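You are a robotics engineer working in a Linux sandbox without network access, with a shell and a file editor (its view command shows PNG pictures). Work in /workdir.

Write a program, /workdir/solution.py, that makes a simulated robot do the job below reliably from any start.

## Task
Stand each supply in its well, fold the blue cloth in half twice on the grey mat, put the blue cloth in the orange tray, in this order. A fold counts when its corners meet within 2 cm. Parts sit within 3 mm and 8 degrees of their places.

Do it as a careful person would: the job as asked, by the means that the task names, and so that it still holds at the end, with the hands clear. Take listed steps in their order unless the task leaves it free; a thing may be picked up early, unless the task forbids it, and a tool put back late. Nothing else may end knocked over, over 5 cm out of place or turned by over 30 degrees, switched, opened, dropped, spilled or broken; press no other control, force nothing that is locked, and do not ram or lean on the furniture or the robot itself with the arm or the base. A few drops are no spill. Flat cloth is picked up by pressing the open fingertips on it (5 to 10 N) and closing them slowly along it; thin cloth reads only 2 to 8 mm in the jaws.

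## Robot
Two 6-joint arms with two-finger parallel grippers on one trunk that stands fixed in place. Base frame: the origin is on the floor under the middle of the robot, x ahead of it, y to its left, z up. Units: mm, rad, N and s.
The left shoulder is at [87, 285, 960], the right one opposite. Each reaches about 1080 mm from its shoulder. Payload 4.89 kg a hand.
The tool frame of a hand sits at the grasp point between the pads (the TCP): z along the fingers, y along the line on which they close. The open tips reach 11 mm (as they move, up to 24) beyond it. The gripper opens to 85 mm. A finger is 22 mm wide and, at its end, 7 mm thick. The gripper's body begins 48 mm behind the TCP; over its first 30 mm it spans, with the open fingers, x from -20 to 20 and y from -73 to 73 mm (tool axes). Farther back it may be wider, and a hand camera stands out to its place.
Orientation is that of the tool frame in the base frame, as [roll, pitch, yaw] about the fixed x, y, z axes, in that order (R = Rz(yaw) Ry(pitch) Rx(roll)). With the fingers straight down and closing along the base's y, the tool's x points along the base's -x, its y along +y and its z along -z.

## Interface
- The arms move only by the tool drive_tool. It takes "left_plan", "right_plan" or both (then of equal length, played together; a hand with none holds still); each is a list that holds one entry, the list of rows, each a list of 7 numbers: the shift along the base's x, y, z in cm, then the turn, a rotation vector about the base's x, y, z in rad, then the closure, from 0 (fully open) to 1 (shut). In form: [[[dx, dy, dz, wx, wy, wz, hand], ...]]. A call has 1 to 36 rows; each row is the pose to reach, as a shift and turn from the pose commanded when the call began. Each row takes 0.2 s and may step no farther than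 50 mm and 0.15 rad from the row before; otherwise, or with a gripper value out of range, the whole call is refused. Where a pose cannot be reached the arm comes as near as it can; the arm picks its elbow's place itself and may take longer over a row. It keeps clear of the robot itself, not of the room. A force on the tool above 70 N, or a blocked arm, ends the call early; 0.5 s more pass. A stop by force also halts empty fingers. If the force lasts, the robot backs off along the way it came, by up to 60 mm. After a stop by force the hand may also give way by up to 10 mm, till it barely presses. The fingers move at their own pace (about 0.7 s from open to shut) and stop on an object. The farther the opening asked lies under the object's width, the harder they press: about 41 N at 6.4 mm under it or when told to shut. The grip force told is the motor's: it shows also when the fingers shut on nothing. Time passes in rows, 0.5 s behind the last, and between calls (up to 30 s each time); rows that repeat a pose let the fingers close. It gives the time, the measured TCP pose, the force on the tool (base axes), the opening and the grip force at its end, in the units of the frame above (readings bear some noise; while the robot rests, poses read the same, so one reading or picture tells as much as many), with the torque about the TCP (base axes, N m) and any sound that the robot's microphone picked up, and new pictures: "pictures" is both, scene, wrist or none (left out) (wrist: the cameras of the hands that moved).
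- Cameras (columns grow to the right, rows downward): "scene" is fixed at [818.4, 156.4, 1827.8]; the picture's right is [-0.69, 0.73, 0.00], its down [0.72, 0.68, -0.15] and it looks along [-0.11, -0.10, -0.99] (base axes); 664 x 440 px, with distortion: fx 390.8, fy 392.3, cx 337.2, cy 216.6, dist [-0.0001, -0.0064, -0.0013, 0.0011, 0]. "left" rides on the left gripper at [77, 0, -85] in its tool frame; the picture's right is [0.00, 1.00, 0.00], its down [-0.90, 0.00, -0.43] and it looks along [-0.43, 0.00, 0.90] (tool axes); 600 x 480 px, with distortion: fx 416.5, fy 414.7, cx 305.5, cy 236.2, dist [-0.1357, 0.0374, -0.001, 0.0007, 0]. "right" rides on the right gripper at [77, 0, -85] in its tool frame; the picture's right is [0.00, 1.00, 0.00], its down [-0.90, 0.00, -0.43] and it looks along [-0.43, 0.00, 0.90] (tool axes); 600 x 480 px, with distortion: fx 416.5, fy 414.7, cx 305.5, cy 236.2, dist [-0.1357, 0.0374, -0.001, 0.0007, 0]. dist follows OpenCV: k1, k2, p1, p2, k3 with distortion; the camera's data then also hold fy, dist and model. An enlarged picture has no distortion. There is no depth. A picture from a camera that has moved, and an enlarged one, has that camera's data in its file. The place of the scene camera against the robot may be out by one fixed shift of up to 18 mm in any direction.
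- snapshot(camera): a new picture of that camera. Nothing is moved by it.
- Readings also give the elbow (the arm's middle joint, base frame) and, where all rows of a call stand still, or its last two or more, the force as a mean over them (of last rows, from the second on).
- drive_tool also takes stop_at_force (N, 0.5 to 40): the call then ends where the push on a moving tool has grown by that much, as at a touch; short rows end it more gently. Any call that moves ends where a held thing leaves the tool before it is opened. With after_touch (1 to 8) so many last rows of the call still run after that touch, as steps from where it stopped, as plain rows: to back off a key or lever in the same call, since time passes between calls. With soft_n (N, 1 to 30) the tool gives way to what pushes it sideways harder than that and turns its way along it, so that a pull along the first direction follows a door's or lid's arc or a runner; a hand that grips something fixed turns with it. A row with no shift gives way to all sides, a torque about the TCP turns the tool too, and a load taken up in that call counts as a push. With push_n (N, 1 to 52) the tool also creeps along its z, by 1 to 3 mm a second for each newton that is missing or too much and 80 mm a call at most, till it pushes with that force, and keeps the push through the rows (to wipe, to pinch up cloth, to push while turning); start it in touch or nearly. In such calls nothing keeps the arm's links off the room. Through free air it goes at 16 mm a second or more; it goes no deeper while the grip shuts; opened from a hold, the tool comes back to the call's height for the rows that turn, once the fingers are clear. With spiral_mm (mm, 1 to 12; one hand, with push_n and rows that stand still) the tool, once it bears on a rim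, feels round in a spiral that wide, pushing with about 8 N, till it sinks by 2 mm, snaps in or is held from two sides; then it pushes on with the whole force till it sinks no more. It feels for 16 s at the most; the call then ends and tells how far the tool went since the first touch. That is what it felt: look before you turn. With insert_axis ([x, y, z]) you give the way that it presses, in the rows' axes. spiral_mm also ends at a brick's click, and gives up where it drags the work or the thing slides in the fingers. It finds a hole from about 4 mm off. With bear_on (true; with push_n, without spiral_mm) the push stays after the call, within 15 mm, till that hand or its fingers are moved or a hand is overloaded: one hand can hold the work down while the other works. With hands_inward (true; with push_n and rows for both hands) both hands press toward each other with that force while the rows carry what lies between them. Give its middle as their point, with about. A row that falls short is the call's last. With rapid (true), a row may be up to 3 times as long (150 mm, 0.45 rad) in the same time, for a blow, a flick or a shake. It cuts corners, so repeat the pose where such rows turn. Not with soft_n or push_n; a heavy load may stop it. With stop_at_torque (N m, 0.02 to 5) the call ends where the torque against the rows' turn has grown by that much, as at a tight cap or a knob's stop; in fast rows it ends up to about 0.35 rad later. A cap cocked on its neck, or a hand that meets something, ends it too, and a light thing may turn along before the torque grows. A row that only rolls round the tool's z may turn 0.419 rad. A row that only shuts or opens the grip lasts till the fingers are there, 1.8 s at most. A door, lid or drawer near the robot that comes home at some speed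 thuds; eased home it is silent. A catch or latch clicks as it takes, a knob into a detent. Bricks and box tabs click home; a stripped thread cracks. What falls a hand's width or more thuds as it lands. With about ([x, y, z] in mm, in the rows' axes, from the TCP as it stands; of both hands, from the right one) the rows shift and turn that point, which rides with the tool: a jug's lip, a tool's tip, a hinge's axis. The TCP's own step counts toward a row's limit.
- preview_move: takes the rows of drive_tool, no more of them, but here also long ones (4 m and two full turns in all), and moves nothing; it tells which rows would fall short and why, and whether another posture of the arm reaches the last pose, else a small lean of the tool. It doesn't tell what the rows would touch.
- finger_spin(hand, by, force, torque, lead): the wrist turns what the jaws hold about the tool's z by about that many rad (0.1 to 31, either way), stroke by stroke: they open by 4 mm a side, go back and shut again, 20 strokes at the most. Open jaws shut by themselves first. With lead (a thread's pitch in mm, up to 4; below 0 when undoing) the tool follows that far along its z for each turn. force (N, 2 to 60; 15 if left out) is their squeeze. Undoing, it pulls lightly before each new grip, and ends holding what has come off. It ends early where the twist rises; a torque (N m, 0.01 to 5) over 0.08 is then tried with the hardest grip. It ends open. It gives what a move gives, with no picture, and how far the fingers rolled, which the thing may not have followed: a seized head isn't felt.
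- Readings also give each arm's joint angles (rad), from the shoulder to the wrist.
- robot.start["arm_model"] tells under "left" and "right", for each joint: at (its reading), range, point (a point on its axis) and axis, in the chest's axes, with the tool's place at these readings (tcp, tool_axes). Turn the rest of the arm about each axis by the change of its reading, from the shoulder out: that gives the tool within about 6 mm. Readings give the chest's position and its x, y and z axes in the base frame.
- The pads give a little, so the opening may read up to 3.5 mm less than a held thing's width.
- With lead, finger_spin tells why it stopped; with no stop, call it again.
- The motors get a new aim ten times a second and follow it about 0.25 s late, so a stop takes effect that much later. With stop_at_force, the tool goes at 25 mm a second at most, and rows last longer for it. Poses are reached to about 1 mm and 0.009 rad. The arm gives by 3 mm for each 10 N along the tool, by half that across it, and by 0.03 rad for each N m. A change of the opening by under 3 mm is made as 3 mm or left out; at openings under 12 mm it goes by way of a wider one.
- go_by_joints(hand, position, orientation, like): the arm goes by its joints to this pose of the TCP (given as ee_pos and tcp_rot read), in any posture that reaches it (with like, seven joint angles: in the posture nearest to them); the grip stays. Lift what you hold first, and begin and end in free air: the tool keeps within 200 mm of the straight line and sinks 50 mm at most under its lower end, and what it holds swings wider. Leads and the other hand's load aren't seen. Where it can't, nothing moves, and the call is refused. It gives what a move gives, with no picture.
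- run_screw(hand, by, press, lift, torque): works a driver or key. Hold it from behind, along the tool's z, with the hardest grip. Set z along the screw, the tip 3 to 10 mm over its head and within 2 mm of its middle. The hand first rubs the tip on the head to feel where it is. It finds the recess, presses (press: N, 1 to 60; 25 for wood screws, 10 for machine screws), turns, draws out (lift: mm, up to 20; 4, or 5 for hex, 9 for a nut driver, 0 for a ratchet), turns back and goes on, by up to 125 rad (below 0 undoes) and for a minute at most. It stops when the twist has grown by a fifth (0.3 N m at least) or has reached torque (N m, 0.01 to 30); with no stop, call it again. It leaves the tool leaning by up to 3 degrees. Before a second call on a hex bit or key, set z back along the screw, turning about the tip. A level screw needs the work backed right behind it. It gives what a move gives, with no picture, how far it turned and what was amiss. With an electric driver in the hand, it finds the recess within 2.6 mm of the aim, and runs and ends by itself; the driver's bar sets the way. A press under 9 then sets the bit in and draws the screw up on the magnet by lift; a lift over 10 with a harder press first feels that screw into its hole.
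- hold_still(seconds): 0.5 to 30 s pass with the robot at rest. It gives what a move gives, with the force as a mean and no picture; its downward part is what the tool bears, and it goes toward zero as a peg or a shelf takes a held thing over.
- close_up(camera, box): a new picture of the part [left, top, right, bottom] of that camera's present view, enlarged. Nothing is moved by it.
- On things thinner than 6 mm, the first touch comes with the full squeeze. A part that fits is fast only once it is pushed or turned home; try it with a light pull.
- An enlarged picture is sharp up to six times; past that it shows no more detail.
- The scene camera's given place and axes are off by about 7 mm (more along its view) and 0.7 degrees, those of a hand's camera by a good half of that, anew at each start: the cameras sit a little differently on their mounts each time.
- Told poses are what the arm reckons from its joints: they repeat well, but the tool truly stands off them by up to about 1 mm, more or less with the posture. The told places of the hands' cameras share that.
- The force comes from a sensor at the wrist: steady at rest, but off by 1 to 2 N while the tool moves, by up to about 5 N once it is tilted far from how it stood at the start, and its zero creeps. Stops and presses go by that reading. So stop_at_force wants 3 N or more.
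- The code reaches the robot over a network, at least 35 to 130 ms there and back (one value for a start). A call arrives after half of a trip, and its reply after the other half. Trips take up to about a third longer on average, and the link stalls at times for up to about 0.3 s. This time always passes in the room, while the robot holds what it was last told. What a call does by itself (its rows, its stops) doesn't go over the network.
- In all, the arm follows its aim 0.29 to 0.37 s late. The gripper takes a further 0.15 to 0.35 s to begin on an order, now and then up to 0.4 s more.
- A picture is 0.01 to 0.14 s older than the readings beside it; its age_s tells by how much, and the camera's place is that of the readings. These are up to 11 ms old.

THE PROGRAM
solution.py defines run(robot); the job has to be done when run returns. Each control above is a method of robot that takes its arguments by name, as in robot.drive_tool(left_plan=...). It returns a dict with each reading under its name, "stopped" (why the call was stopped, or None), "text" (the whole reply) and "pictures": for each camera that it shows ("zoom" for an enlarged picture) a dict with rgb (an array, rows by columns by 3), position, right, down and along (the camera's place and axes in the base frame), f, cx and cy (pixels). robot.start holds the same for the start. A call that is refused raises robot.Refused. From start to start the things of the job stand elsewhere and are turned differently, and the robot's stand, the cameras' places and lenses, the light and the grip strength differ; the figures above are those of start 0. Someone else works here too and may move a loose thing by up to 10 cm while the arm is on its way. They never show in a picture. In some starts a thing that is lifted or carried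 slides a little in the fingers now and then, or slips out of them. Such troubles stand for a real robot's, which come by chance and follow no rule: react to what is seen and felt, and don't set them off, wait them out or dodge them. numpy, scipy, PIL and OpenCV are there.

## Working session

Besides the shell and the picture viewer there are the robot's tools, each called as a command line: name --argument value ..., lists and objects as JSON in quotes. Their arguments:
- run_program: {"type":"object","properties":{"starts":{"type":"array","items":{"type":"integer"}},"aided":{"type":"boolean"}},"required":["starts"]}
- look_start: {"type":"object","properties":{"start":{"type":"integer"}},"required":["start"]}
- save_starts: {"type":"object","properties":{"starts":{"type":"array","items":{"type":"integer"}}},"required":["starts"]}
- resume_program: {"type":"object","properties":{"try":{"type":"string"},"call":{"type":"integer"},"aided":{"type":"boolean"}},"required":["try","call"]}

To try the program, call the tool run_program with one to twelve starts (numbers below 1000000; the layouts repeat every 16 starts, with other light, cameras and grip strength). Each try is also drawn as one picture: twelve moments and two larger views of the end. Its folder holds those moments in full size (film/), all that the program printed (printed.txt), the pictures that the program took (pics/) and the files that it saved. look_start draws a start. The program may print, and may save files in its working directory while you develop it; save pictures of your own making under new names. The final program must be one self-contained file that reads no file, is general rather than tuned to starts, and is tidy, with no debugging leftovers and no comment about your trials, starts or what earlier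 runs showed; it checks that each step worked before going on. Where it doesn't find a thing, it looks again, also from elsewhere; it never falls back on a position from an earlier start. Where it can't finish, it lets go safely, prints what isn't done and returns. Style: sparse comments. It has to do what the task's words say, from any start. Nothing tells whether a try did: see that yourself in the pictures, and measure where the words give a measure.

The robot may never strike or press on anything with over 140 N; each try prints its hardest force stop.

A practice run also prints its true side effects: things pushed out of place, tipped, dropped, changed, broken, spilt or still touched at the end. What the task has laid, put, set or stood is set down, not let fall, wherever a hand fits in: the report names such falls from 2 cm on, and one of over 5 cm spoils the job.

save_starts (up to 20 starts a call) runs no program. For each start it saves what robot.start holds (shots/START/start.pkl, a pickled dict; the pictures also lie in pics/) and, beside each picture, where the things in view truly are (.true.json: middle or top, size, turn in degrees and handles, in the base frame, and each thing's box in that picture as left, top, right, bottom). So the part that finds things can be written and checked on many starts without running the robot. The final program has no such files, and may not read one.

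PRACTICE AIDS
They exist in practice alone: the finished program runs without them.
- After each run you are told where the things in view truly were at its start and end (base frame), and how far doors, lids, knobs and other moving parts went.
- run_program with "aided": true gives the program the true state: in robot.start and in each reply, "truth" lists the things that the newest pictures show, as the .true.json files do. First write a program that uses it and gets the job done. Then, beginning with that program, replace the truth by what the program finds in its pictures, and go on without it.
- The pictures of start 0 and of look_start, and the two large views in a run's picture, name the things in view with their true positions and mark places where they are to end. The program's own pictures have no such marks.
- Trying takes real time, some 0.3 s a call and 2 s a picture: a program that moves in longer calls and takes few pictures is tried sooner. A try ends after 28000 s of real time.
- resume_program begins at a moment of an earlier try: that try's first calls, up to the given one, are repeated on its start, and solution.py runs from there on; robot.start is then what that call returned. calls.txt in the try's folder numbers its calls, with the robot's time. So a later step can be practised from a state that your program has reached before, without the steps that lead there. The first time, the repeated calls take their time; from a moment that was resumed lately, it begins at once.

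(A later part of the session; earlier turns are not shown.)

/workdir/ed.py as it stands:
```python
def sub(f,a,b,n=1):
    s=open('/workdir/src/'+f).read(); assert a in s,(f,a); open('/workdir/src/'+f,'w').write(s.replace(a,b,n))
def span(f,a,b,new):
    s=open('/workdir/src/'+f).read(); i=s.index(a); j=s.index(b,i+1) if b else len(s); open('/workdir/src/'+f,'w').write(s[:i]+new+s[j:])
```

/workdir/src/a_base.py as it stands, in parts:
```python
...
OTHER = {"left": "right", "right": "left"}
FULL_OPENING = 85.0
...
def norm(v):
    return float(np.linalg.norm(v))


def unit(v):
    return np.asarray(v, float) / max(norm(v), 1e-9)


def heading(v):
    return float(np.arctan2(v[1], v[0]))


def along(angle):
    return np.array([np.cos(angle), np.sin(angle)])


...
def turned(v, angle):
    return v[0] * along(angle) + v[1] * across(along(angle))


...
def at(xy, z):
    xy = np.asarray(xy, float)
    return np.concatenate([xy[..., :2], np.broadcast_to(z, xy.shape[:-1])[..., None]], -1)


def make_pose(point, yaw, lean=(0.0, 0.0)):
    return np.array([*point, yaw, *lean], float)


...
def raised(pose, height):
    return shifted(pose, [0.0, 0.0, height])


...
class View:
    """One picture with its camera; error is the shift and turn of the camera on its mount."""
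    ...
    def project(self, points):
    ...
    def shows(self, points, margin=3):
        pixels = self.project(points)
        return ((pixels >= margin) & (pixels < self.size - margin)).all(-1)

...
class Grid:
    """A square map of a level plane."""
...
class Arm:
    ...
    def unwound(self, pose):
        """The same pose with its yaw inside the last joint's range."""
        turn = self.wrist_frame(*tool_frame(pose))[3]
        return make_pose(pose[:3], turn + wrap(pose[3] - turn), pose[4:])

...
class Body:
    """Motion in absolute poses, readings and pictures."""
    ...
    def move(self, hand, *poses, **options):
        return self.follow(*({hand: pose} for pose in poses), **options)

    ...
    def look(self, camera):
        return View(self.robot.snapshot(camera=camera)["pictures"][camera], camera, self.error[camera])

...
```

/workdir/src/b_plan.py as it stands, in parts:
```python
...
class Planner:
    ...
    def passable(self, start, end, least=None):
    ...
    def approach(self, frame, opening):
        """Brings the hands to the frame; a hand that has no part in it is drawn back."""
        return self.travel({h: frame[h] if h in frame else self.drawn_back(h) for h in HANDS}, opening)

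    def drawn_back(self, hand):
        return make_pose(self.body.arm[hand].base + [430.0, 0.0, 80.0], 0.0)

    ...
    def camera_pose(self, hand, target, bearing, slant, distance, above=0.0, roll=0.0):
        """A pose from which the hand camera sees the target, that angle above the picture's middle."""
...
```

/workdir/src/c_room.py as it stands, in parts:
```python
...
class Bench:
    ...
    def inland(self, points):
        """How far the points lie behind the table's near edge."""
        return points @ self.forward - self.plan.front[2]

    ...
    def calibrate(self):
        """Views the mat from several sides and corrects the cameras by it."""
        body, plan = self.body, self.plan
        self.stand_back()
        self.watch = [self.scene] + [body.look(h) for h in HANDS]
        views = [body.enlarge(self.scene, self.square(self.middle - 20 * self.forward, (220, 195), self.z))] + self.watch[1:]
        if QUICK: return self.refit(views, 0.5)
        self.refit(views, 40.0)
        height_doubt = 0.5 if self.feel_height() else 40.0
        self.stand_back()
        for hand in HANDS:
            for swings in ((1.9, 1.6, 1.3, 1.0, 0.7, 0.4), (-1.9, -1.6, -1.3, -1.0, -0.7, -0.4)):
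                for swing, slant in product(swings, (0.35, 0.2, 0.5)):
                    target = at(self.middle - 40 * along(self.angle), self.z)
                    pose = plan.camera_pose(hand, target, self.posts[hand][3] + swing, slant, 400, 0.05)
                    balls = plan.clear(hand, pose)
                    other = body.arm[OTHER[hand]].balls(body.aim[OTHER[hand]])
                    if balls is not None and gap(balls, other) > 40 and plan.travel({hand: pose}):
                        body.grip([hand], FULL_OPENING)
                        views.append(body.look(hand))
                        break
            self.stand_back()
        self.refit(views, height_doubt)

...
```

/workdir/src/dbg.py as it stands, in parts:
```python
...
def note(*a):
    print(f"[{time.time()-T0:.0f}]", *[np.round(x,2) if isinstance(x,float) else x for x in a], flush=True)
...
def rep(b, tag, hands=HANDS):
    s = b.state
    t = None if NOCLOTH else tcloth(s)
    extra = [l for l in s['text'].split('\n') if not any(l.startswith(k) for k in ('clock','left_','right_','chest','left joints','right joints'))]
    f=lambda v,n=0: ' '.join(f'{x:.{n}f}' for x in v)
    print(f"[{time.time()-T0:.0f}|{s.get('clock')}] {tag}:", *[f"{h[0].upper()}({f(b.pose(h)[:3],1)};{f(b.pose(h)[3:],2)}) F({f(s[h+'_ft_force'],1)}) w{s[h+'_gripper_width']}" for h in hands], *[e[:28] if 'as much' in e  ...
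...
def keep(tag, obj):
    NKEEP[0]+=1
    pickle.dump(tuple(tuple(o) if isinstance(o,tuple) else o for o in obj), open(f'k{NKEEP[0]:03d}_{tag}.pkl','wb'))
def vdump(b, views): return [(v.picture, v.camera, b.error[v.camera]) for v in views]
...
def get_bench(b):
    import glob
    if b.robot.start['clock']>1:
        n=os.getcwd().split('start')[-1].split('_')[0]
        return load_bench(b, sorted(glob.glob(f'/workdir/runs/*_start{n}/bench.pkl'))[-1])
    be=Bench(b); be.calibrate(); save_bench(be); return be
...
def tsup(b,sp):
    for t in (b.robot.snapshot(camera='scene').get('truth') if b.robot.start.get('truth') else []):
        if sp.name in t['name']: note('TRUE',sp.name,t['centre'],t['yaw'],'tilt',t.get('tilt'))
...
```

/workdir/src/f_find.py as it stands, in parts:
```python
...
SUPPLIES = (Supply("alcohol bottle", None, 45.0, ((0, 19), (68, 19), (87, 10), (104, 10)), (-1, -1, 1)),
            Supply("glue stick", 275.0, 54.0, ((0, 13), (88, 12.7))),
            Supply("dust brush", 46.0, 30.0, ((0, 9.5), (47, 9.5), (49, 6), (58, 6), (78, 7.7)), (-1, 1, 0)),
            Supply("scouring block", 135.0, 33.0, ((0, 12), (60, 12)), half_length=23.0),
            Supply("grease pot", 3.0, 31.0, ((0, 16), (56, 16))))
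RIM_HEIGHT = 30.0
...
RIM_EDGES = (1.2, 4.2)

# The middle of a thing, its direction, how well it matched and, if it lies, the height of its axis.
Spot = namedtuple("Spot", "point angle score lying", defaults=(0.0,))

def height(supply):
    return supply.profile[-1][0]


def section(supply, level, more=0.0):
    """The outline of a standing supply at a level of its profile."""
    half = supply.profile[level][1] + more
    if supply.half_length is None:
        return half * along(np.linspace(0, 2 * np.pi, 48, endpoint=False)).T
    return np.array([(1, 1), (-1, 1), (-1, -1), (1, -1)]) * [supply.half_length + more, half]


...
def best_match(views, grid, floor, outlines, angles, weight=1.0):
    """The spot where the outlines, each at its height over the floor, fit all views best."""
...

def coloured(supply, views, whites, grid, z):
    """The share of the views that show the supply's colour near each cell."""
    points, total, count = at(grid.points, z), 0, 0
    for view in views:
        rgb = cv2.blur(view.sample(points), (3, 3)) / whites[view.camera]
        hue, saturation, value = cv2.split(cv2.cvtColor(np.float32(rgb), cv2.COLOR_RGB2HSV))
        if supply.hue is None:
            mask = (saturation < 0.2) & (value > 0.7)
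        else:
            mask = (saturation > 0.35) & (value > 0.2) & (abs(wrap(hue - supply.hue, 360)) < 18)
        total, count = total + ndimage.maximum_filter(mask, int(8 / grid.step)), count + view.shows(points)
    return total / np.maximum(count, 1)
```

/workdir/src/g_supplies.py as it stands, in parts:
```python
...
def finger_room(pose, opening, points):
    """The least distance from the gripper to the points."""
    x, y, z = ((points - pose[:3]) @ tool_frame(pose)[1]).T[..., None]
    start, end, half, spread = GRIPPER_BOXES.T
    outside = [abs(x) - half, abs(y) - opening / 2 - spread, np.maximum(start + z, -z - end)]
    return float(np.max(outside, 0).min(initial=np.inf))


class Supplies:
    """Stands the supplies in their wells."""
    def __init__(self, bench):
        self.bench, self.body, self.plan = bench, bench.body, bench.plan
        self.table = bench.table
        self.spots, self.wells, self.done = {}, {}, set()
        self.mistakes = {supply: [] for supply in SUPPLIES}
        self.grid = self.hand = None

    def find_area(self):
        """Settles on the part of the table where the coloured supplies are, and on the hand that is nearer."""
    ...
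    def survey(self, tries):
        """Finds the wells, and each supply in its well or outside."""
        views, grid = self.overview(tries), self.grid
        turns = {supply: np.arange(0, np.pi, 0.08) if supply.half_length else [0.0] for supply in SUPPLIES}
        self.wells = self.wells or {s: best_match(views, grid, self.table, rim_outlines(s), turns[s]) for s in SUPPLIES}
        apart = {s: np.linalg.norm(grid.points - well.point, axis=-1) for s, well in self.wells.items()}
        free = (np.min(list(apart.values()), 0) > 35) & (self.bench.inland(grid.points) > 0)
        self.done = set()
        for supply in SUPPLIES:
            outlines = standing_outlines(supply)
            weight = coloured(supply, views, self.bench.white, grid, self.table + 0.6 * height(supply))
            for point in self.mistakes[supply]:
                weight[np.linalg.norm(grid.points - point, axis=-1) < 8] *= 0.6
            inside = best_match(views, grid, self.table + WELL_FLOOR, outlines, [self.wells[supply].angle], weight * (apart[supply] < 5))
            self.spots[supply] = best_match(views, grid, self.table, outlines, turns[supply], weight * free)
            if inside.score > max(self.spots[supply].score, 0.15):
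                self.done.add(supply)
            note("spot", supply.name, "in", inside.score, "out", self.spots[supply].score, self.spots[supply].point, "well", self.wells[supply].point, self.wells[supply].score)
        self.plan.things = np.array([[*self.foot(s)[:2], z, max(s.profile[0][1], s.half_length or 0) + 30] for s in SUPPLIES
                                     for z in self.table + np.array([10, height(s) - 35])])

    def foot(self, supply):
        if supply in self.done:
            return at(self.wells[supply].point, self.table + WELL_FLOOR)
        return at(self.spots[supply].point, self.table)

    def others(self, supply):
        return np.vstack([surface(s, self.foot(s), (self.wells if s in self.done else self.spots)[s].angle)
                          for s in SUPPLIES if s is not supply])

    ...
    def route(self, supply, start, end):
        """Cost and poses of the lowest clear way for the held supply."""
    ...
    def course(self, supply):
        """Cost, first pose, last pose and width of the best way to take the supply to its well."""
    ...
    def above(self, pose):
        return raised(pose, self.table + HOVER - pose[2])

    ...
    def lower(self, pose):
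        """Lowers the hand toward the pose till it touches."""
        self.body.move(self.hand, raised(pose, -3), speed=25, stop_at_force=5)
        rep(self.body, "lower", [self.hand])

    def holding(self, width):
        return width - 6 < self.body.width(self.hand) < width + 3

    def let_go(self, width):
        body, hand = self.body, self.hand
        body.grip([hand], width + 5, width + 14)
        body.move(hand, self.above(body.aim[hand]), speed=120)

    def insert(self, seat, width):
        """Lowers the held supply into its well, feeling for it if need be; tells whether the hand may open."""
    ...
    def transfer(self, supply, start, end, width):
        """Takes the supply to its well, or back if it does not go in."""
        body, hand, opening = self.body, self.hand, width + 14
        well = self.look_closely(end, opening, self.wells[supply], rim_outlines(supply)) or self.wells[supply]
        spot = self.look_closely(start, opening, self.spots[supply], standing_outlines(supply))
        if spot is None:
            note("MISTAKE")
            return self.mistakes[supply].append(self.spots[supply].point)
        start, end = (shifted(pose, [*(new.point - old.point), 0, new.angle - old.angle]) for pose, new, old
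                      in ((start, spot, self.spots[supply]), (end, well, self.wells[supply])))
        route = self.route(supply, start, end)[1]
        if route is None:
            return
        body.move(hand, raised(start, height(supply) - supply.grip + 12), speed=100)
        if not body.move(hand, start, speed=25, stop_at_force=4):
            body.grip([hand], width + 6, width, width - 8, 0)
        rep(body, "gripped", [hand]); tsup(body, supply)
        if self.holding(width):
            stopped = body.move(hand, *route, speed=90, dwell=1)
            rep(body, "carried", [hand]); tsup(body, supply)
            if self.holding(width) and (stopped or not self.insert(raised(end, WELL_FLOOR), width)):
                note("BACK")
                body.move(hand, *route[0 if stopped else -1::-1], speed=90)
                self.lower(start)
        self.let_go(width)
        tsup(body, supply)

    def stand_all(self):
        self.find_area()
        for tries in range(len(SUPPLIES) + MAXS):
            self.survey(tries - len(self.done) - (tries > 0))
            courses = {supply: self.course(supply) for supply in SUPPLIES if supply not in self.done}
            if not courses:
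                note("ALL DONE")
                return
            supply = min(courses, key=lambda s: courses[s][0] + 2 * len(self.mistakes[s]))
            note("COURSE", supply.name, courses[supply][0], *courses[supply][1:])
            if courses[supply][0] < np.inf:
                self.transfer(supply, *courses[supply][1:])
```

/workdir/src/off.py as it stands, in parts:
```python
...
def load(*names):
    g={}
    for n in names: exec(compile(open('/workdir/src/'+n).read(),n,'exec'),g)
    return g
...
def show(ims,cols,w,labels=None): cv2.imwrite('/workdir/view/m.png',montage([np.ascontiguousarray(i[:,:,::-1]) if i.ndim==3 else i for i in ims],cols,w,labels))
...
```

run_program --starts '[38,40,36,47,48,49,50,51]' --aided true

```text
start 38: the program ran to its end; ended at 232 s after 130 calls; force stops 0; side effects: none; picture: runs/040_start38/film.png
truly, at the start (base frame, mm): glue stick middle [797.0, 190.0, 784.0], turned -104.0 degrees; small alcohol bottle middle [690.0, 417.0, 792.0], turned -92.0 degrees; grease pot middle [694.0, 339.0, 768.0], turned -96.0 degrees; dust brush middle [646.0, 245.0, 779.0], turned -93.0 degrees; scouring block middle [785.0, 288.0, 770.0], turned -160.0 degrees; blue cloth middle [774.0, -30.0, 761.0], its own corners [[764.0, 78.0, 743.0], [785.0, -15.0, 743.0], [860.0, -85.0, 743.0], [682.0, -43.0, 743.0]], 30% lying open; grey mat top [815.0, -50.0, 742.0], turned -90.0 degrees; care tray top [800.0, -370.0, 744.0], turned -90.0 degrees
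truly, at the end (base frame, mm): glue stick middle [859.0, 384.0, 792.0], turned -149.0 degrees; small alcohol bottle middle [860.0, 337.0, 800.0], turned -92.0 degrees; grease pot middle [859.0, 284.0, 776.0], turned -171.0 degrees; dust brush middle [860.0, 238.0, 787.0], turned -92.0 degrees; scouring block middle [859.0, 192.0, 778.0], turned -90.0 degrees; blue cloth middle [774.0, -30.0, 761.0], its own corners [[764.0, 78.0, 743.0], [785.0, -15.0, 743.0], [860.0, -85.0, 743.0], [682.0, -43.0, 743.0]], 30% lying open; grey mat top [815.0, -50.0, 742.0], turned -90.0 degrees; care tray top [800.0, -370.0, 744.0], turned -90.0 degrees; orange tray middle [800.0, -370.0, 751.0], turned -90.0 degrees

start 40: the program ran to its end; ended at 260 s after 147 calls; force stops 0; side effects: none; picture: runs/040_start40/film.png
truly, at the start (base frame, mm): glue stick middle [632.0, 152.0, 784.0], turned -168.0 degrees; small alcohol bottle middle [697.0, 156.0, 792.0], turned -67.0 degrees; grease pot middle [731.0, 68.0, 768.0], turned 19.0 degrees; dust brush middle [758.0, 304.0, 779.0], turned -116.0 degrees; scouring block middle [786.0, 423.0, 770.0], turned -149.0 degrees; blue cloth middle [814.0, -185.0, 757.0], its own corners [[901.0, -93.0, 744.0], [842.0, -170.0, 743.0], [870.0, -285.0, 743.0], [705.0, -166.0, 743.0]], 36% lying open; grey mat top [815.0, -150.0, 742.0], turned -90.0 degrees; care tray top [800.0, -470.0, 744.0], turned -90.0 degrees; orange tray middle [800.0, -470.0, 751.0], turned -90.0 degrees
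truly, at the end (base frame, mm): glue stick middle [859.0, 284.0, 792.0], turned 147.0 degrees; small alcohol bottle middle [860.0, 237.0, 800.0], turned -67.0 degrees; grease pot middle [858.0, 184.0, 776.0], turned -42.0 degrees; dust brush middle [860.0, 138.0, 787.0], turned -116.0 degrees; scouring block middle [860.0, 92.0, 778.0], turned -90.0 degrees; blue cloth middle [814.0, -185.0, 757.0], its own corners [[901.0, -93.0, 744.0], [842.0, -170.0, 743.0], [870.0, -285.0, 743.0], [705.0, -166.0, 743.0]], 36% lying open; grey mat top [815.0, -150.0, 742.0], turned -90.0 degrees; care tray top [800.0, -470.0, 744.0], turned -90.0 degrees; orange tray middle [800.0, -470.0, 751.0], turned -90.0 degrees

start 36: the program ran to its end; ended at 231 s after 127 calls; force stops 0; side effects: none; picture: runs/040_start36/film.png
truly, at the start (base frame, mm): glue stick middle [947.0, -231.0, 784.0], turned -8.0 degrees; small alcohol bottle middle [741.0, -318.0, 792.0], turned -26.0 degrees; grease pot middle [693.0, -275.0, 768.0], turned 82.0 degrees; dust brush middle [826.0, -261.0, 779.0], turned -168.0 degrees; scouring block middle [874.0, -82.0, 770.0], turned -144.0 degrees; blue cloth middle [601.0, -594.0, 759.0], its own corners [[692.0, -513.0, 743.0], [635.0, -599.0, 743.0], [606.0, -702.0, 746.0], [533.0, -524.0, 743.0]], 33% lying open; grey mat top [576.0, -576.0, 742.0], turned -135.0 degrees; care tray top [339.0, -792.0, 744.0], turned -135.0 degrees
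truly, at the end (base frame, mm): glue stick middle [915.0, -300.0, 792.0], turned 22.0 degrees; small alcohol bottle middle [881.0, -333.0, 800.0], turned -26.0 degrees; grease pot middle [845.0, -370.0, 776.0], turned 112.0 degrees; dust brush middle [812.0, -403.0, 787.0], turned -168.0 degrees; scouring block middle [779.0, -435.0, 778.0], turned -135.0 degrees; blue cloth middle [601.0, -594.0, 759.0], its own corners [[692.0, -513.0, 743.0], [635.0, -599.0, 743.0], [606.0, -702.0, 746.0], [533.0, -524.0, 743.0]], 33% lying open; grey mat top [576.0, -576.0, 742.0], turned -135.0 degrees; care tray top [339.0, -792.0, 744.0], turned -135.0 degrees

start 47: the program ran to its end; ended at 264 s after 156 calls; force stops 0; side effects: none; picture: runs/040_start47/film.png
truly, at the start (base frame, mm): glue stick middle [806.0, 561.0, 784.0], turned 32.0 degrees; small alcohol bottle middle [760.0, 321.0, 792.0], turned 116.0 degrees; grease pot middle [662.0, 326.0, 768.0], turned -140.0 degrees; dust brush middle [734.0, 387.0, 779.0], turned -81.0 degrees; scouring block middle [724.0, 594.0, 770.0], turned 3.0 degrees; blue cloth middle [800.0, 70.0, 760.0], its own corners [[870.0, 169.0, 743.0], [819.0, 89.0, 743.0], [870.0, -8.0, 743.0], [696.0, 70.0, 743.0]], 34% lying open; grey mat top [815.0, 50.0, 742.0], turned -90.0 degrees; care tray top [800.0, -270.0, 744.0], turned -90.0 degrees
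truly, at the end (base frame, mm): glue stick middle [860.0, 485.0, 792.0], turned 31.0 degrees; small alcohol bottle middle [859.0, 437.0, 800.0], turned 59.0 degrees; grease pot middle [860.0, 385.0, 776.0], turned 161.0 degrees; dust brush middle [859.0, 337.0, 787.0], turned -66.0 degrees; scouring block middle [859.0, 292.0, 778.0], turned -89.0 degrees; blue cloth middle [800.0, 70.0, 760.0], its own corners [[870.0, 169.0, 743.0], [819.0, 89.0, 743.0], [870.0, -8.0, 743.0], [696.0, 70.0, 743.0]], 34% lying open; grey mat top [815.0, 50.0, 742.0], turned -90.0 degrees; care tray top [800.0, -270.0, 744.0], turned -90.0 degrees

start 48: the program ran to its end; ended at 255 s after 148 calls; force stops 0; side effects: none; picture: runs/040_start48/film.png
truly, at the start (base frame, mm): glue stick middle [796.0, 233.0, 784.0], turned -140.0 degrees; small alcohol bottle middle [713.0, 355.0, 792.0], turned -173.0 degrees; grease pot middle [834.0, 333.0, 768.0], turned -11.0 degrees; dust brush middle [747.0, 413.0, 779.0], turned -75.0 degrees; scouring block middle [739.0, 298.0, 770.0], turned -80.0 degrees; blue cloth middle [824.0, -6.0, 763.0], its own corners [[841.0, 119.0, 757.0], [834.0, 20.0, 743.0], [895.0, -69.0, 765.0], [726.0, 4.0, 743.0]], 31% lying open; grey mat top [865.0, 0.0, 742.0], turned -90.0 degrees; care tray top [850.0, -320.0, 744.0], turned -90.0 degrees
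truly, at the end (base frame, mm): glue stick middle [910.0, 435.0, 792.0], turned -140.0 degrees; small alcohol bottle middle [910.0, 387.0, 800.0], turned -141.0 degrees; grease pot middle [910.0, 335.0, 776.0], turned -11.0 degrees; dust brush middle [909.0, 288.0, 787.0], turned -150.0 degrees; scouring block middle [909.0, 242.0, 778.0], turned -90.0 degrees; blue cloth middle [824.0, -6.0, 763.0], its own corners [[841.0, 119.0, 757.0], [834.0, 20.0, 743.0], [895.0, -69.0, 765.0], [726.0, 4.0, 743.0]], 31% lying open; grey mat top [865.0, 0.0, 742.0], turned -90.0 degrees; care tray top [850.0, -320.0, 744.0], turned -90.0 degrees

start 49: the program ran to its end; ended at 227 s after 133 calls; force stops 0; side effects: none; picture: runs/040_start49/film.png
truly, at the start (base frame, mm): glue stick middle [794.0, 115.0, 784.0], turned 122.0 degrees; small alcohol bottle middle [672.0, 215.0, 792.0], turned 138.0 degrees; grease pot middle [664.0, 287.0, 768.0], turned -35.0 degrees; dust brush middle [751.0, 188.0, 779.0], turned -66.0 degrees; scouring block middle [697.0, 140.0, 770.0], turned 72.0 degrees; blue cloth middle [818.0, -71.0, 761.0], its own corners [[837.0, 34.0, 743.0], [848.0, -62.0, 743.0], [885.0, -140.0, 743.0], [724.0, -72.0, 743.0]], 30% lying open; grey mat top [815.0, -100.0, 742.0], turned -90.0 degrees; care tray top [800.0, -420.0, 744.0], turned -90.0 degrees; orange tray middle [800.0, -420.0, 751.0], turned -90.0 degrees
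truly, at the end (base frame, mm): glue stick middle [860.0, 334.0, 792.0], turned 122.0 degrees; small alcohol bottle middle [859.0, 286.0, 800.0], turned 94.0 degrees; grease pot middle [859.0, 234.0, 776.0], turned -20.0 degrees; dust brush middle [859.0, 187.0, 787.0], turned -125.0 degrees; scouring block middle [858.0, 142.0, 778.0], turned 91.0 degrees; blue cloth middle [818.0, -71.0, 761.0], its own corners [[837.0, 34.0, 743.0], [848.0, -62.0, 743.0], [885.0, -140.0, 743.0], [724.0, -72.0, 743.0]], 30% lying open; grey mat top [815.0, -100.0, 742.0], turned -90.0 degrees; care tray top [800.0, -420.0, 744.0], turned -90.0 degrees; orange tray middle [800.0, -420.0, 751.0], turned -90.0 degrees

start 50: the program ran to its end; ended at 253 s after 135 calls; force stops 0; side effects: none; picture: runs/040_start50/film.png
truly, at the start (base frame, mm): glue stick middle [742.0, 267.0, 784.0], turned -133.0 degrees; small alcohol bottle middle [747.0, 171.0, 792.0], turned 13.0 degrees; grease pot middle [691.0, 213.0, 768.0], turned 10.0 degrees; dust brush middle [749.0, 341.0, 779.0], turned -82.0 degrees; scouring block middle [667.0, 461.0, 770.0], turned -125.0 degrees; blue cloth middle [765.0, -79.0, 760.0], its own corners [[751.0, 22.0, 743.0], [792.0, -55.0, 743.0], [854.0, -129.0, 743.0], [676.0, -105.0, 743.0]], 30% lying open; grey mat top [815.0, -50.0, 742.0], turned -90.0 degrees; care tray top [800.0, -370.0, 744.0], turned -90.0 degrees
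truly, at the end (base frame, mm): glue stick middle [859.0, 384.0, 792.0], turned 153.0 degrees; small alcohol bottle middle [860.0, 336.0, 800.0], turned 13.0 degrees; grease pot middle [858.0, 284.0, 776.0], turned -51.0 degrees; dust brush middle [859.0, 238.0, 787.0], turned -52.0 degrees; scouring block middle [859.0, 192.0, 778.0], turned -91.0 degrees; blue cloth middle [765.0, -79.0, 760.0], its own corners [[751.0, 22.0, 743.0], [792.0, -55.0, 743.0], [854.0, -129.0, 743.0], [676.0, -105.0, 743.0]], 30% lying open; grey mat top [815.0, -50.0, 742.0], turned -90.0 degrees; care tray top [800.0, -370.0, 744.0], turned -90.0 degrees; orange tray middle [800.0, -370.0, 751.0], turned -90.0 degrees

start 51: the program ran to its end; ended at 296 s after 162 calls; force stops 0; side effects: none; picture: runs/040_start51/film.png
truly, at the start (base frame, mm): glue stick middle [828.0, 563.0, 784.0], turned 91.0 degrees; small alcohol bottle middle [681.0, 275.0, 792.0], turned -94.0 degrees; grease pot middle [685.0, 467.0, 768.0], turned -75.0 degrees; dust brush middle [654.0, 393.0, 779.0], turned -100.0 degrees; scouring block middle [707.0, 333.0, 770.0], turned 101.0 degrees; blue cloth middle [755.0, 26.0, 760.0], its own corners [[741.0, 140.0, 744.0], [780.0, 48.0, 743.0], [845.0, -38.0, 743.0], [661.0, 13.0, 743.0]], 30% lying open; grey mat top [815.0, 50.0, 742.0], turned -90.0 degrees; care tray top [800.0, -270.0, 744.0], turned -90.0 degrees; orange tray middle [800.0, -270.0, 751.0], turned -90.0 degrees
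truly, at the end (base frame, mm): glue stick middle [859.0, 485.0, 792.0], turned 92.0 degrees; small alcohol bottle middle [761.0, 355.0, 759.0], turned -44.0 degrees; grease pot middle [860.0, 385.0, 776.0], turned -90.0 degrees; dust brush middle [860.0, 338.0, 787.0], turned -175.0 degrees; scouring block middle [860.0, 292.0, 778.0], turned 90.0 degrees; blue cloth middle [755.0, 26.0, 760.0], its own corners [[741.0, 140.0, 744.0], [780.0, 48.0, 743.0], [845.0, -38.0, 743.0], [661.0, 13.0, 743.0]], 30% lying open; grey mat top [815.0, 50.0, 742.0], turned -90.0 degrees; care tray top [800.0, -270.0, 744.0], turned -90.0 degrees
```

```bash
cd /workdir; grep -h "felt" runs/040_start*/log.txt | cut -c1-110; grep -h "\] mat" runs/040_start*/log.txt | awk 'NR%2==0' | cut -c1-70; for s in runs/040_start*; do echo $s lower $(grep -c lower $s/log.txt) push $(grep -c "push {}" $s/log.txt) spiral $(grep -c "spiral_mm" $s/log.txt) trim $(grep -c TRIM $s/log.txt) mist $(grep -c MISTAKE $s/log.txt) back $(grep -c BACK $s/log.txt) $(grep -c "ALL DONE" $s/log.txt); grep -h "w0\.\|left the tool" $s/log.txt | grep -v felt| cut -c1-160; done; echo; grep -v "spot [dgs]" runs/040_start51/log.txt | cut -c1-170 | tail -50
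```

```text
[18|15.6] felt: R(494.8 -481.3 741.6;-0.14 -0.00 -0.00) F(-0.1 -0.5 0.0) w0.0 stopped in row 14 (right han 
[16|12.4] felt: R(693.1 -171.6 742.3;0.37 -0.00 -0.00) F(0.0 0.2 0.9) w0.0 stopped in row 12 (right han 
[15|13.3] felt: R(690.6 -272.7 742.2;0.23 0.00 -0.00) F(-0.4 0.0 1.5) w0.0 stopped in row 13 (right han 
[14|11.5] felt: R(689.4 -76.1 741.9;0.50 -0.00 -0.00) F(-0.1 -0.6 0.7) w0.0 stopped in row 10 (right han 
[15|12.2] felt: L(740.9 84.1 741.8;-0.46 0.00 0.00) F(0.4 0.1 1.0) w0.0 stopped in row 13 (left hand 
[16|12.8] felt: R(688.7 -212.1 741.8;0.32 0.00 -0.00) F(-0.4 0.0 1.1) w0.0 stopped in row 13 (right han 
[15|12.0] felt: L(692.5 19.9 742.3;-0.57 0.00 -0.00) F(0.1 -0.4 0.9) w0.0 stopped in row 13 (left hand 
[16|13.6] felt: L(693.3 151.7 741.7;-0.40 -0.00 -0.00) F(0.0 -0.4 0.0) w0.0 stopped in row 12 (left hand 
[42] mat [ 576.226 -575.365  741.415   -0.786  175.096  180.145] 0.08 
[47] mat [815.987 -49.978 741.132  -0.003 175.261 180.219] 0.3 {'left'
[39] mat [ 814.585 -150.08   741.218   -0.001  174.919  179.922] 0.08 
[42] mat [814.084  49.002 741.041   0.006 174.557 179.555] 0.23 {'left
[40] mat [864.148  -0.839 743.161  -0.004 174.951 179.954] 0.1 {'left'
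[43] mat [ 813.529 -100.638  742.633    0.006  174.225  179.191] 0.17 
[46] mat [815.28  -50.828 742.55   -0.006 174.49  179.422] 0.27 {'left
[51] mat [815.33   50.113 736.465  -0.004 174.429 179.483] 0.4 {'left'
runs/040_start36 lower 5 push 1 spiral 0 trim 2 mist 0 back 0 1
runs/040_start38 lower 5 push 0 spiral 0 trim 0 mist 0 back 0 1
runs/040_start40 lower 5 push 1 spiral 1 trim 1 mist 0 back 0 1
[213|172.1] gripped: L(731.5 68.1 770.5;-0.53 -0.00 -0.00) F(0.0 -0.1 0.3) w0.0 
runs/040_start47 lower 5 push 3 spiral 2 trim 2 mist 0 back 0 1
[284|215.2] carried: L(764.3 419.2 819.5;-0.87 -0.00 0.01) F(0.4 0.7 0.3) w2.8 stopped in row 14 (left hand): the held thing left the tool; the commanded pose i
runs/040_start48 lower 5 push 1 spiral 1 trim 0 mist 0 back 0 1
[229|176.8] carried: L(771.8 366.1 833.9;0.57 -0.01 0.01) F(-0.3 -0.3 0.1) w2.8 stopped in row 7 (left hand): the held thing left the tool; the commanded pose i
runs/040_start49 lower 5 push 2 spiral 1 trim 3 mist 0 back 0 1
runs/040_start50 lower 5 push 2 spiral 2 trim 1 mist 0 back 0 1
runs/040_start51 lower 4 push 3 spiral 1 trim 3 mist 3 back 0 0
[260|206.3] carried: L(754.5 343.4 828.2;-0.69 -0.00 -0.00) F(-0.8 -0.7 0.9) w24.8 stopped in row 9 (left hand): the held thing left the tool; the commanded pos

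[166|130.8] lower: L(859.5 386.5 796.5;0.00 0.00 -0.00) F(-0.6 -0.8 -0.1) w32.0 stopped in row 6 (left hand) 
[168|133.2] push {}: L(858.3 385.8 774.8;0.00 -0.00 -0.01) F(-2.0 -3.5 0.2) w32.0 
[173] TRUE grease pot [860.0, 385.0, 776.0] -90.0 tilt 0
[174] TRIM [ 1.245  1.447  0.057 -0.002  0.004  0.005]
[182] spot alcohol bottle in 0.05 out 0.6 [681.15  276.601] well [859.732 436.955] 0.66
[190] COURSE scouring block 2.38 [706.364 335.51  767.465  -1.411   0.     -0.   ] [859.207 291.956 767.465  -1.571  -0.     -0.   ] 46.0
[198] close [859.707 292.206] 0.0 0.58 [0.5  0.25] yaw -1.57
[202] close [707.864 335.76 ] 0.2 0.45 [1.5  0.25] yaw -1.41
[207|162.8] gripped: L(707.6 335.6 767.4;-1.38 0.00 -0.00) F(0.1 0.2 -0.3) w45.9 
[209] TRUE scouring block [708.0, 333.0, 770.0] 101.0 tilt 0
[212|166.4] carried: L(859.5 291.7 815.3;-1.57 -0.00 -0.01) F(-0.2 0.1 -0.3) w45.9 
[213] TRUE scouring block [859.0, 289.0, 818.0] 90.0 tilt 0
[215|168.3] lower: L(859.2 291.7 799.5;-1.57 0.00 -0.00) F(-0.2 0.1 0.3) w45.9 stopped in row 6 (left hand) 
[217|170.7] push {}: L(859.5 291.7 799.4;-1.57 -0.00 -0.01) F(-1.9 0.3 7.2) w45.9 
[222|175.4] push {'spiral_mm': 6}: L(859.7 293.9 775.7;-1.57 0.00 0.02) F(-0.5 0.3 1.2) w45.9 the left tool went since the first touch: [0.2, 1.5, -23.5] stopped in row 8
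[226] TRUE scouring block [860.0, 292.0, 778.0] 90.0 tilt 0
[233] spot alcohol bottle in 0.06 out 0.61 [681.15  276.601] well [859.732 436.955] 0.66
[238] COURSE alcohol bottle 2.38 [681.15  276.601 779.465  -0.262   0.     -0.   ] [859.732 436.955 779.465  -1.309   0.     -0.   ] 38
[246] close [860.232 437.455] 0.0 0.55 [0.5 0.5] yaw -1.31
[250] close [680.4   277.601] 0.0 0.53 [-0.75  1.  ] yaw -0.26
[256|203.6] gripped: L(680.5 278.0 779.6;-0.26 0.00 0.00) F(0.0 0.4 0.1) w37.6 
[258] TRUE alcohol bottle [682.0, 278.0, 792.0] -95.0 tilt 0
[260|206.3] carried: L(754.5 343.4 828.2;-0.69 -0.00 -0.00) F(-0.8 -0.7 0.9) w24.8 stopped in row 9 (left hand): the held thing left the tool; the commanded pose is now t
[262] TRUE alcohol bottle [738.0, 330.0, 793.0] -104.0 tilt 29
[266] TRUE alcohol bottle [761.0, 355.0, 759.0] -44.0 tilt 90
[273] spot alcohol bottle in 0.05 out 0.22 [798.475 366.176] well [859.732 436.955] 0.66
[278] COURSE alcohol bottle 2.4 [798.475 366.176 779.465  -0.262   0.     -0.   ] [859.732 436.955 779.465  -1.309   0.     -0.   ] 38
[293] close [860.232 437.705] 0.0 0.55 [0.5  0.75] yaw -1.31
[299] close [807.475 359.176] 0.0 0.22 [ 9. -7.] yaw -0.26
[299] MISTAKE
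[306] spot alcohol bottle in 0.05 out 0.21 [825.812 459.078] well [859.732 436.955] 0.66
[314] COURSE dust brush 2.6 [654.581 395.698 764.465  -0.262   0.     -0.   ] [859.373 337.955 764.465  -1.571  -0.     -0.   ] 19.0
[323] close [860.373 338.205] 0.0 0.63 [1.   0.25] yaw -1.57
[329] close [654.331 395.698] 0.0 0.37 [-0.25  0.  ] yaw -0.26
[337|251.7] gripped: L(654.9 395.2 764.3;-0.26 0.00 -0.00) F(-0.1 0.0 -0.3) w18.8 
[338] TRUE dust brush [655.0, 395.0, 779.0] -100.0 tilt 0
[344|255.9] carried: L(860.6 338.1 812.2;-1.57 -0.00 0.00) F(0.1 -0.1 -0.2) w18.8 
[346] TRUE dust brush [861.0, 338.0, 827.0] -175.0 tilt 0
[350|258.9] lower: L(860.3 338.1 772.3;-1.57 -0.00 0.00) F(-0.4 -0.5 0.0) w18.8 stopped in row 9 (left hand) 
[354] TRUE dust brush [860.0, 338.0, 787.0] -175.0 tilt 0
[362] spot alcohol bottle in 0.06 out 0.22 [812.511 376.125] well [859.732 436.955] 0.66
[367] COURSE alcohol bottle 2.47 [812.511 376.125 779.465  -0.262   0.     -0.   ] [859.732 436.955 779.465  -1.309   0.     -0.   ] 38
[375] close [860.232 437.455] 0.0 0.56 [0.5 0.5] yaw -1.31
[380] close [809.761 364.625] 0.0 0.17 [ -2.75 -11.5 ] yaw -0.26
[380] MISTAKE
[387] spot alcohol bottle in 0.06 out 0.21 [813.675 421.121] well [859.732 436.955] 0.66
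[391] COURSE alcohol bottle 2.41 [813.675 421.121 779.465  -1.309   0.     -0.   ] [859.732 436.955 779.465  -1.309   0.     -0.   ] 38
[399] close [860.482 437.455] 0.0 0.54 [0.75 0.5 ] yaw -1.31
[402] close [815.425 412.871] 0.0 0.15 [ 1.75 -8.25] yaw -1.31
[402] MISTAKE
```

```bash
cd /workdir && cat > /tmp/c.py <<'E'
import sys; sys.path.insert(0,'/workdir/src')
from off import *
g=load('a_base.py','b_plan.py','c_room.py','d_see.py','e_cloth.py','f_find.py','g_supplies.py','dbg.py'); globals().update(g)
ims=[];lab=[]
for sp in SUPPLIES:
  c=[]
  for d in sorted(glob.glob('/workdir/runs/040_start*')):
    for f in sorted(glob.glob(d+'/k*.pkl')):
        o=pickle.load(open(f,'rb'))
        if f.endswith('sup.pkl'): T=o[4]; continue
        t=[t for t in T if sp.name in t['name']][0]; p=np.array(t['centre']); v=View(*o[0][0])
        if abs(p[2]-740-height(sp)/2)<2 and v.shows(p,60) and v.project(p)[1]>200:
            r=p-v.pos; c.append((norm(r[:2])/norm(r)**2,d,v,p))
  c.sort(key=lambda x:-x[0]); used=set()
  for s,d,v,p in c:
    if d in used: continue
    used.add(d); u=v.project(p)
    ims.append(cv2.resize(cv2.getRectSubPix(v.rgb,(150,150),tuple(u)),None,fx=2.4,fy=2.4,interpolation=cv2.INTER_CUBIC)); lab.append(sp.name)
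    if len(used)==2: break
show(ims,5,360,lab)
E
python3 /tmp/c.py
```

```text
(no output)
```

View /workdir/view/m.png

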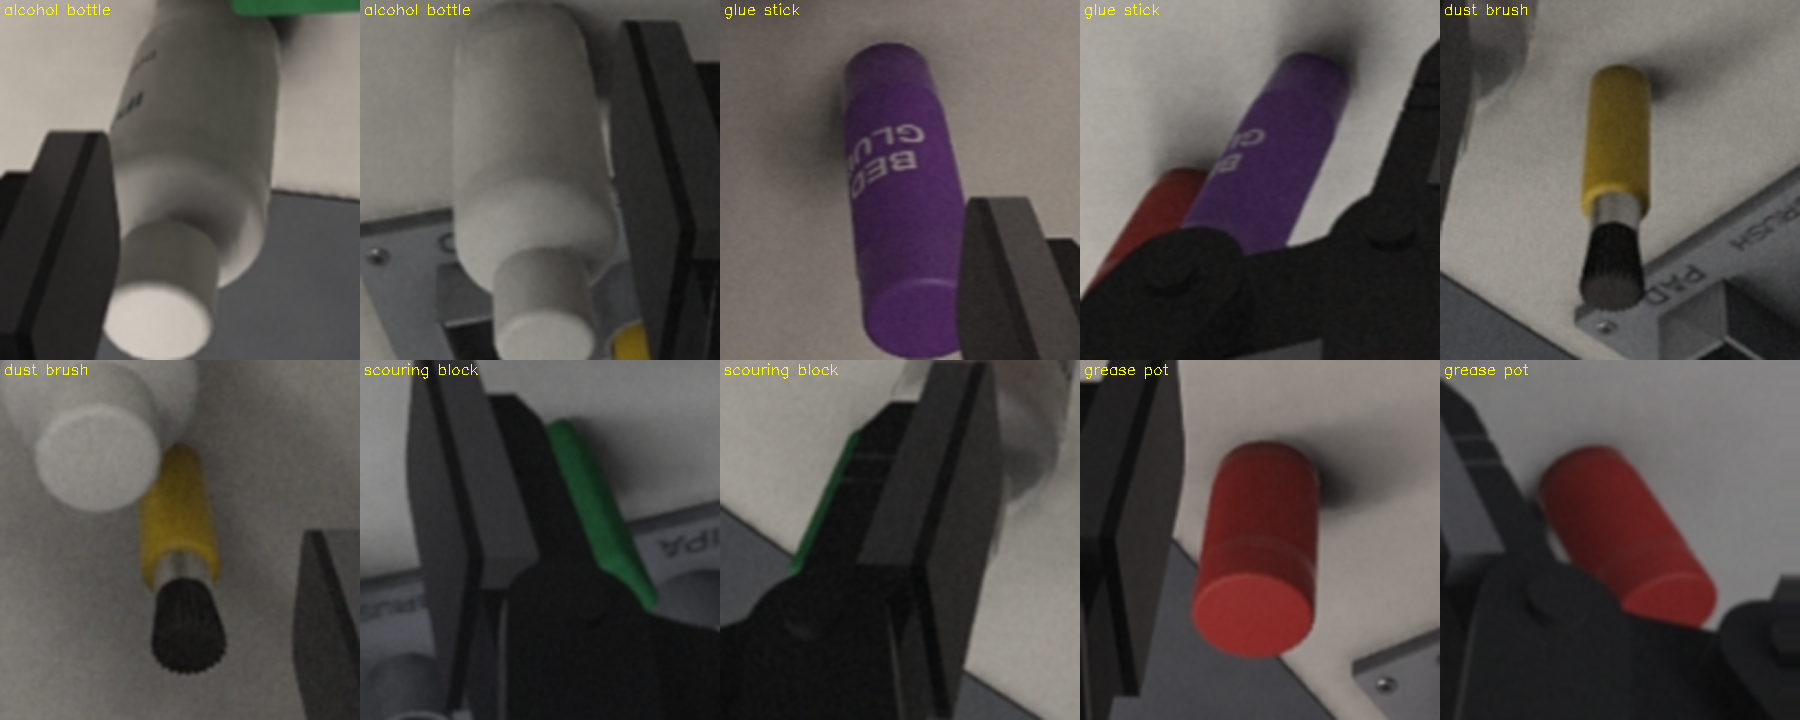

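```bash
cd /workdir && python3 - <<'E'
from ed import *
sub('c_room.py','height_doubt = 0.5 if','height_doubt = 0.01 if')
f='f_find.py'
sub(f,'''def coloured(''','''def best_lying(supply, views, grid, table, floors, angles, weight):
    return max((best_match(views, grid, table + floor, outlines, angles, weight)._replace(lying=(floor, axis))
                for axis, outlines in lying_outlines(supply) for floor in floors), key=lambda spot: spot.score)


def coloured(''')
sub(f,'''how well it matched and, if it lies, the height of its axis.
Spot = namedtuple("Spot", "point angle score lying", defaults=(0.0,))''','''how well it matched and, if it lies, the height of what it lies on and
that of its axis over it.
Spot = namedtuple("Spot", "point angle score lying", defaults=(None,))''')
f='g_supplies.py'
sub(f,'''            if inside.score > max(self.spots[supply].score, 0.15):
                self.done.add(supply)
''','''            if inside.score > max(self.spots[supply].score, 0.15):
                self.done.add(supply)
            elif self.spots[supply].score < 0.3 or supply in self.falls:
                lying = best_lying(supply, views, grid, self.table, (0, 25), np.arange(0, 2 * np.pi, 0.12),
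                                   doubt * coloured(supply, views, self.bench.white, grid, self.table + 20))
                note("lying", supply.name, lying)
                self.spots[supply] = max(self.spots[supply], lying, key=lambda spot: spot.score)
''')
sub(f,'''            weight = coloured(supply, views, self.bench.white, grid, self.table + 0.6 * height(supply))
            for point in self.mistakes[supply]:
                weight[np.linalg.norm(grid.points - point, axis=-1) < 8] *= 0.6
''','''            doubt = (self.bench.inland(grid.points) > 0) * 1.0
            for point in self.mistakes[supply]:
                doubt[np.linalg.norm(grid.points - point, axis=-1) < 15] *= 0.6
            weight = doubt * coloured(supply, views, self.bench.white, grid, self.table + 0.6 * height(supply))
''')
sub(f,'''(np.min(list(apart.values()), 0) > 35) & (self.bench.inland(grid.points) > 0)''','np.min(list(apart.values()), 0) > 35')
sub(f,'''        self.plan.things = np.array([[*self.foot(s)[:2], z, max(s.profile[0][1], s.half_length or 0) + 30] for s in SUPPLIES
                                     for z in self.table + np.array([10, height(s) - 35])])
''','''        self.plan.things = np.array([[*self.foot(s)[:2], z, max(s.profile[0][1], s.half_length or 0) + 12] for s in SUPPLIES
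                                     for z in self.table + np.linspace(15, height(s) - 10, 3)
                                     if s in self.done or not self.spots[s].lying]).reshape(-1, 4)
''')
sub(f,'self.spots, self.wells, self.done = {}, {}, set()','self.spots, self.wells, self.falls, self.done = {}, {}, {}, set()')
span(f,'    def stand_all(',None,'''    def look_down(self, supply):
        """Finds a lying supply again from straight above it; None if it is not there."""
        spot, plan = self.spots[supply], self.plan
        straight = heading(spot.point - self.body.arm[self.hand].base[:2])
        poses = [plan.camera_pose(self.hand, at(spot.point, self.table), straight + swing, slant, 270)
                 for slant, swing in product((0.0, 0.15, 0.3, 0.45), (0, 0.8, -0.8, 1.6, -1.6))]
        if not any(plan.approach({self.hand: pose}, FULL_OPENING) for pose in poses):
            return None
        views = [self.body.look(self.hand)]
        keep("down", (vdump(self.body, views), self.bench.white, supply.name, self.table, self.body.robot.snapshot(camera="scene").get("truth"), self.falls.get(supply)))
        for step, half, angles in ((1.0, 110, np.arange(0, 2 * np.pi, 0.1)), (0.5, 70, np.arange(-0.08, 0.09, 0.02))):
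            grid = Grid(spot.point, half, step)
            weight = coloured(supply, views, self.bench.white, grid, self.table + 20)
            spot = best_lying(supply, views, grid, self.table, (0, 15, 30), spot.angle + angles, weight)
            note("down", spot)
        if len(supply.profile) == 2 and (spot.point - self.falls.get(supply, spot.point)) @ along(spot.angle) < 0:
            spot = spot._replace(angle=spot.angle + np.pi)
        return spot if spot.score > 0.3 else None

    def righting(self, supply, spot, opening):
        """Poses that take a lying supply and stand it on a free place; from the rack it is first laid there."""
        (floor, axis), arm, bench = spot.lying, self.body.arm[self.hand], self.bench
        points = np.vstack([self.others(supply)] + [at(well.point + section(s, 0, RIM_EDGES[1]), self.table + RIM_HEIGHT - 3)
                                                    for s, well in self.wells.items()])
        places = [self.centre + turned(shift, bench.angle) for shift in product((-100, -50), range(-100, 151, 50))]
        places = sorted(places, key=lambda p: norm(p - spot.point) - 8 * min(cdist([p], points[:, :2]).min(), 80))[:4]
        grip, tips = supply.grip - 8, max(axis - 9, 9)
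        tilts = (0.0, 0.4, -0.4) if floor else (0.6, 0.8, 0.45, 0.95)
        for turn, place, tilt, flip in product((0, 0.8, -0.8, 1.6, -1.6, 2.4, -2.4), places, tilts, (0, np.pi)):
            top, then = along(spot.angle), along(spot.angle + turn)
            first = arm.unwound(make_pose(at(spot.point + (grip - height(supply) / 2) * top, self.table + floor + tips),
                                          spot.angle + flip, -tilt * top))
            last = make_pose(at(place, self.table + (tips if floor else grip)), first[3] + turn,
                             ((not floor) * np.pi / 2 - tilt) * then)
            poses = [first, self.above(first), self.above(last), raised(last, 45), last]
            drawn = {OTHER[self.hand]: self.plan.drawn_back(OTHER[self.hand])}
            if (min(finger_room(pose, opening, points) for pose in (first, last)) > 0
                    and all(self.plan.passable({**drawn, self.hand: a}, {**drawn, self.hand: b}) for a, b in zip([first] + poses, poses))):
                return poses
        return None

    def set_upright(self, supply):
        body, hand, spot = self.body, self.hand, self.look_down(supply)
        if spot is None:
            note("MISTAKE")
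            return self.mistakes[supply].append(self.spots[supply].point)
        width = 2 * (supply.profile[0][1] + (supply.half_length or spot.lying[1]) - spot.lying[1])
        poses = self.righting(supply, spot, width + 14) or self.righting(supply, spot._replace(lying=(1, spot.lying[1])), width + 14)
        note("righting", poses and (poses[0], poses[-1]))
        if poses and self.plan.approach({hand: poses[1]}, width + 14):
            body.move(hand, raised(poses[0], 50), speed=100)
            body.move(hand, poses[0], speed=25, stop_at_force=4)
            if body.aim[hand][2] < poses[0][2] + 10:
                body.grip([hand], width + 6, width, width - 8, 0)
            rep(body, "gripped lying", [hand]); tsup(body, supply)
            if self.holding(width) and not body.move(hand, *poses[1:-1], speed=90, dwell=1):
                tsup(body, supply)
                self.lower(raised(poses[-1], -8))
            self.falls[supply] = body.aim[hand][:2]
            self.let_go(width)
            tsup(body, supply)

    def stand_all(self):
        self.find_area()
        for tries in range(len(SUPPLIES) + MAXS):
            self.survey(tries - len(self.done) - (tries > 0))
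            courses = {supply: (0.0,) if self.spots[supply].lying else self.course(supply) for supply in SUPPLIES if supply not in self.done}
            if not courses:
                note("ALL DONE")
                return
            supply = min(courses, key=lambda s: courses[s][0] + 2 * len(self.mistakes[s]))
            note("COURSE", supply.name, courses[supply][0], *courses[supply][1:])
            if self.spots[supply].lying:
                self.set_upright(supply)
            elif courses[supply][0] < np.inf:
                self.transfer(supply, *courses[supply][1:])
''')
sub(f,'''            stopped = body.move(hand, *route, speed=90, dwell=1)
''','''            stopped = fumble(self, supply, route) or body.move(hand, *route, speed=90, dwell=1)
''')
sub(f,'''                self.lower(start)
        self.let_go(width)''','''                self.lower(start)
            if not self.holding(width):
                self.falls[supply] = body.aim[hand][:2] + 30 * unit((start - body.aim[hand])[:2])
        self.let_go(width)''')
open('/workdir/src/dbg.py','a').write('''
FUMBLE=0; FUMBLED=set()
def fumble(S,sp,route):
    if sp in FUMBLED or len(FUMBLED)>=FUMBLE: return None
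    FUMBLED.add(sp); b=S.body; h=S.hand
    rng=np.random.default_rng(int(os.getcwd().split('start')[-1].split('_')[0])*7+len(FUMBLED))
    part=rng.uniform(0.1,0.7); p=route[0]+(route[1]-route[0])*part
    p[4:]+=rng.choice([-1,1])*0.5*along(p[3]+(np.pi/2 if sp.half_length and b.width(h)<30 else 0))
    b.move(h,route[0],p,speed=90); b.grip([h],70,70,70); b.move(h,raised(b.aim[h],50)); b.grip([h],0); note('FUMBLE',sp.name,p)
    return 'dropped'
''')
E
cat > src/exp_sup.py <<'E'

NOCLOTH=True;FUMBLE=5;MAXS=13
def run(robot):
    b = Body(robot)
    be = get_bench(b)
    Supplies(be).stand_all()
E
./build.sh a_base.py b_plan.py c_room.py d_see.py e_cloth.py f_find.py g_supplies.py dbg.py exp_sup.py logwrap.py
```

```text
  File "../solution.py", line 1391
    that of its axis over it.
         ^^
SyntaxError: invalid syntax
```

```bash
cd /workdir && sed -i 's/^that of its axis over it\./# that of its axis over it./' src/f_find.py && ./build.sh a_base.py b_plan.py c_room.py d_see.py e_cloth.py f_find.py g_supplies.py dbg.py exp_sup.py logwrap.py
```

```text
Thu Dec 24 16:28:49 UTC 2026
```

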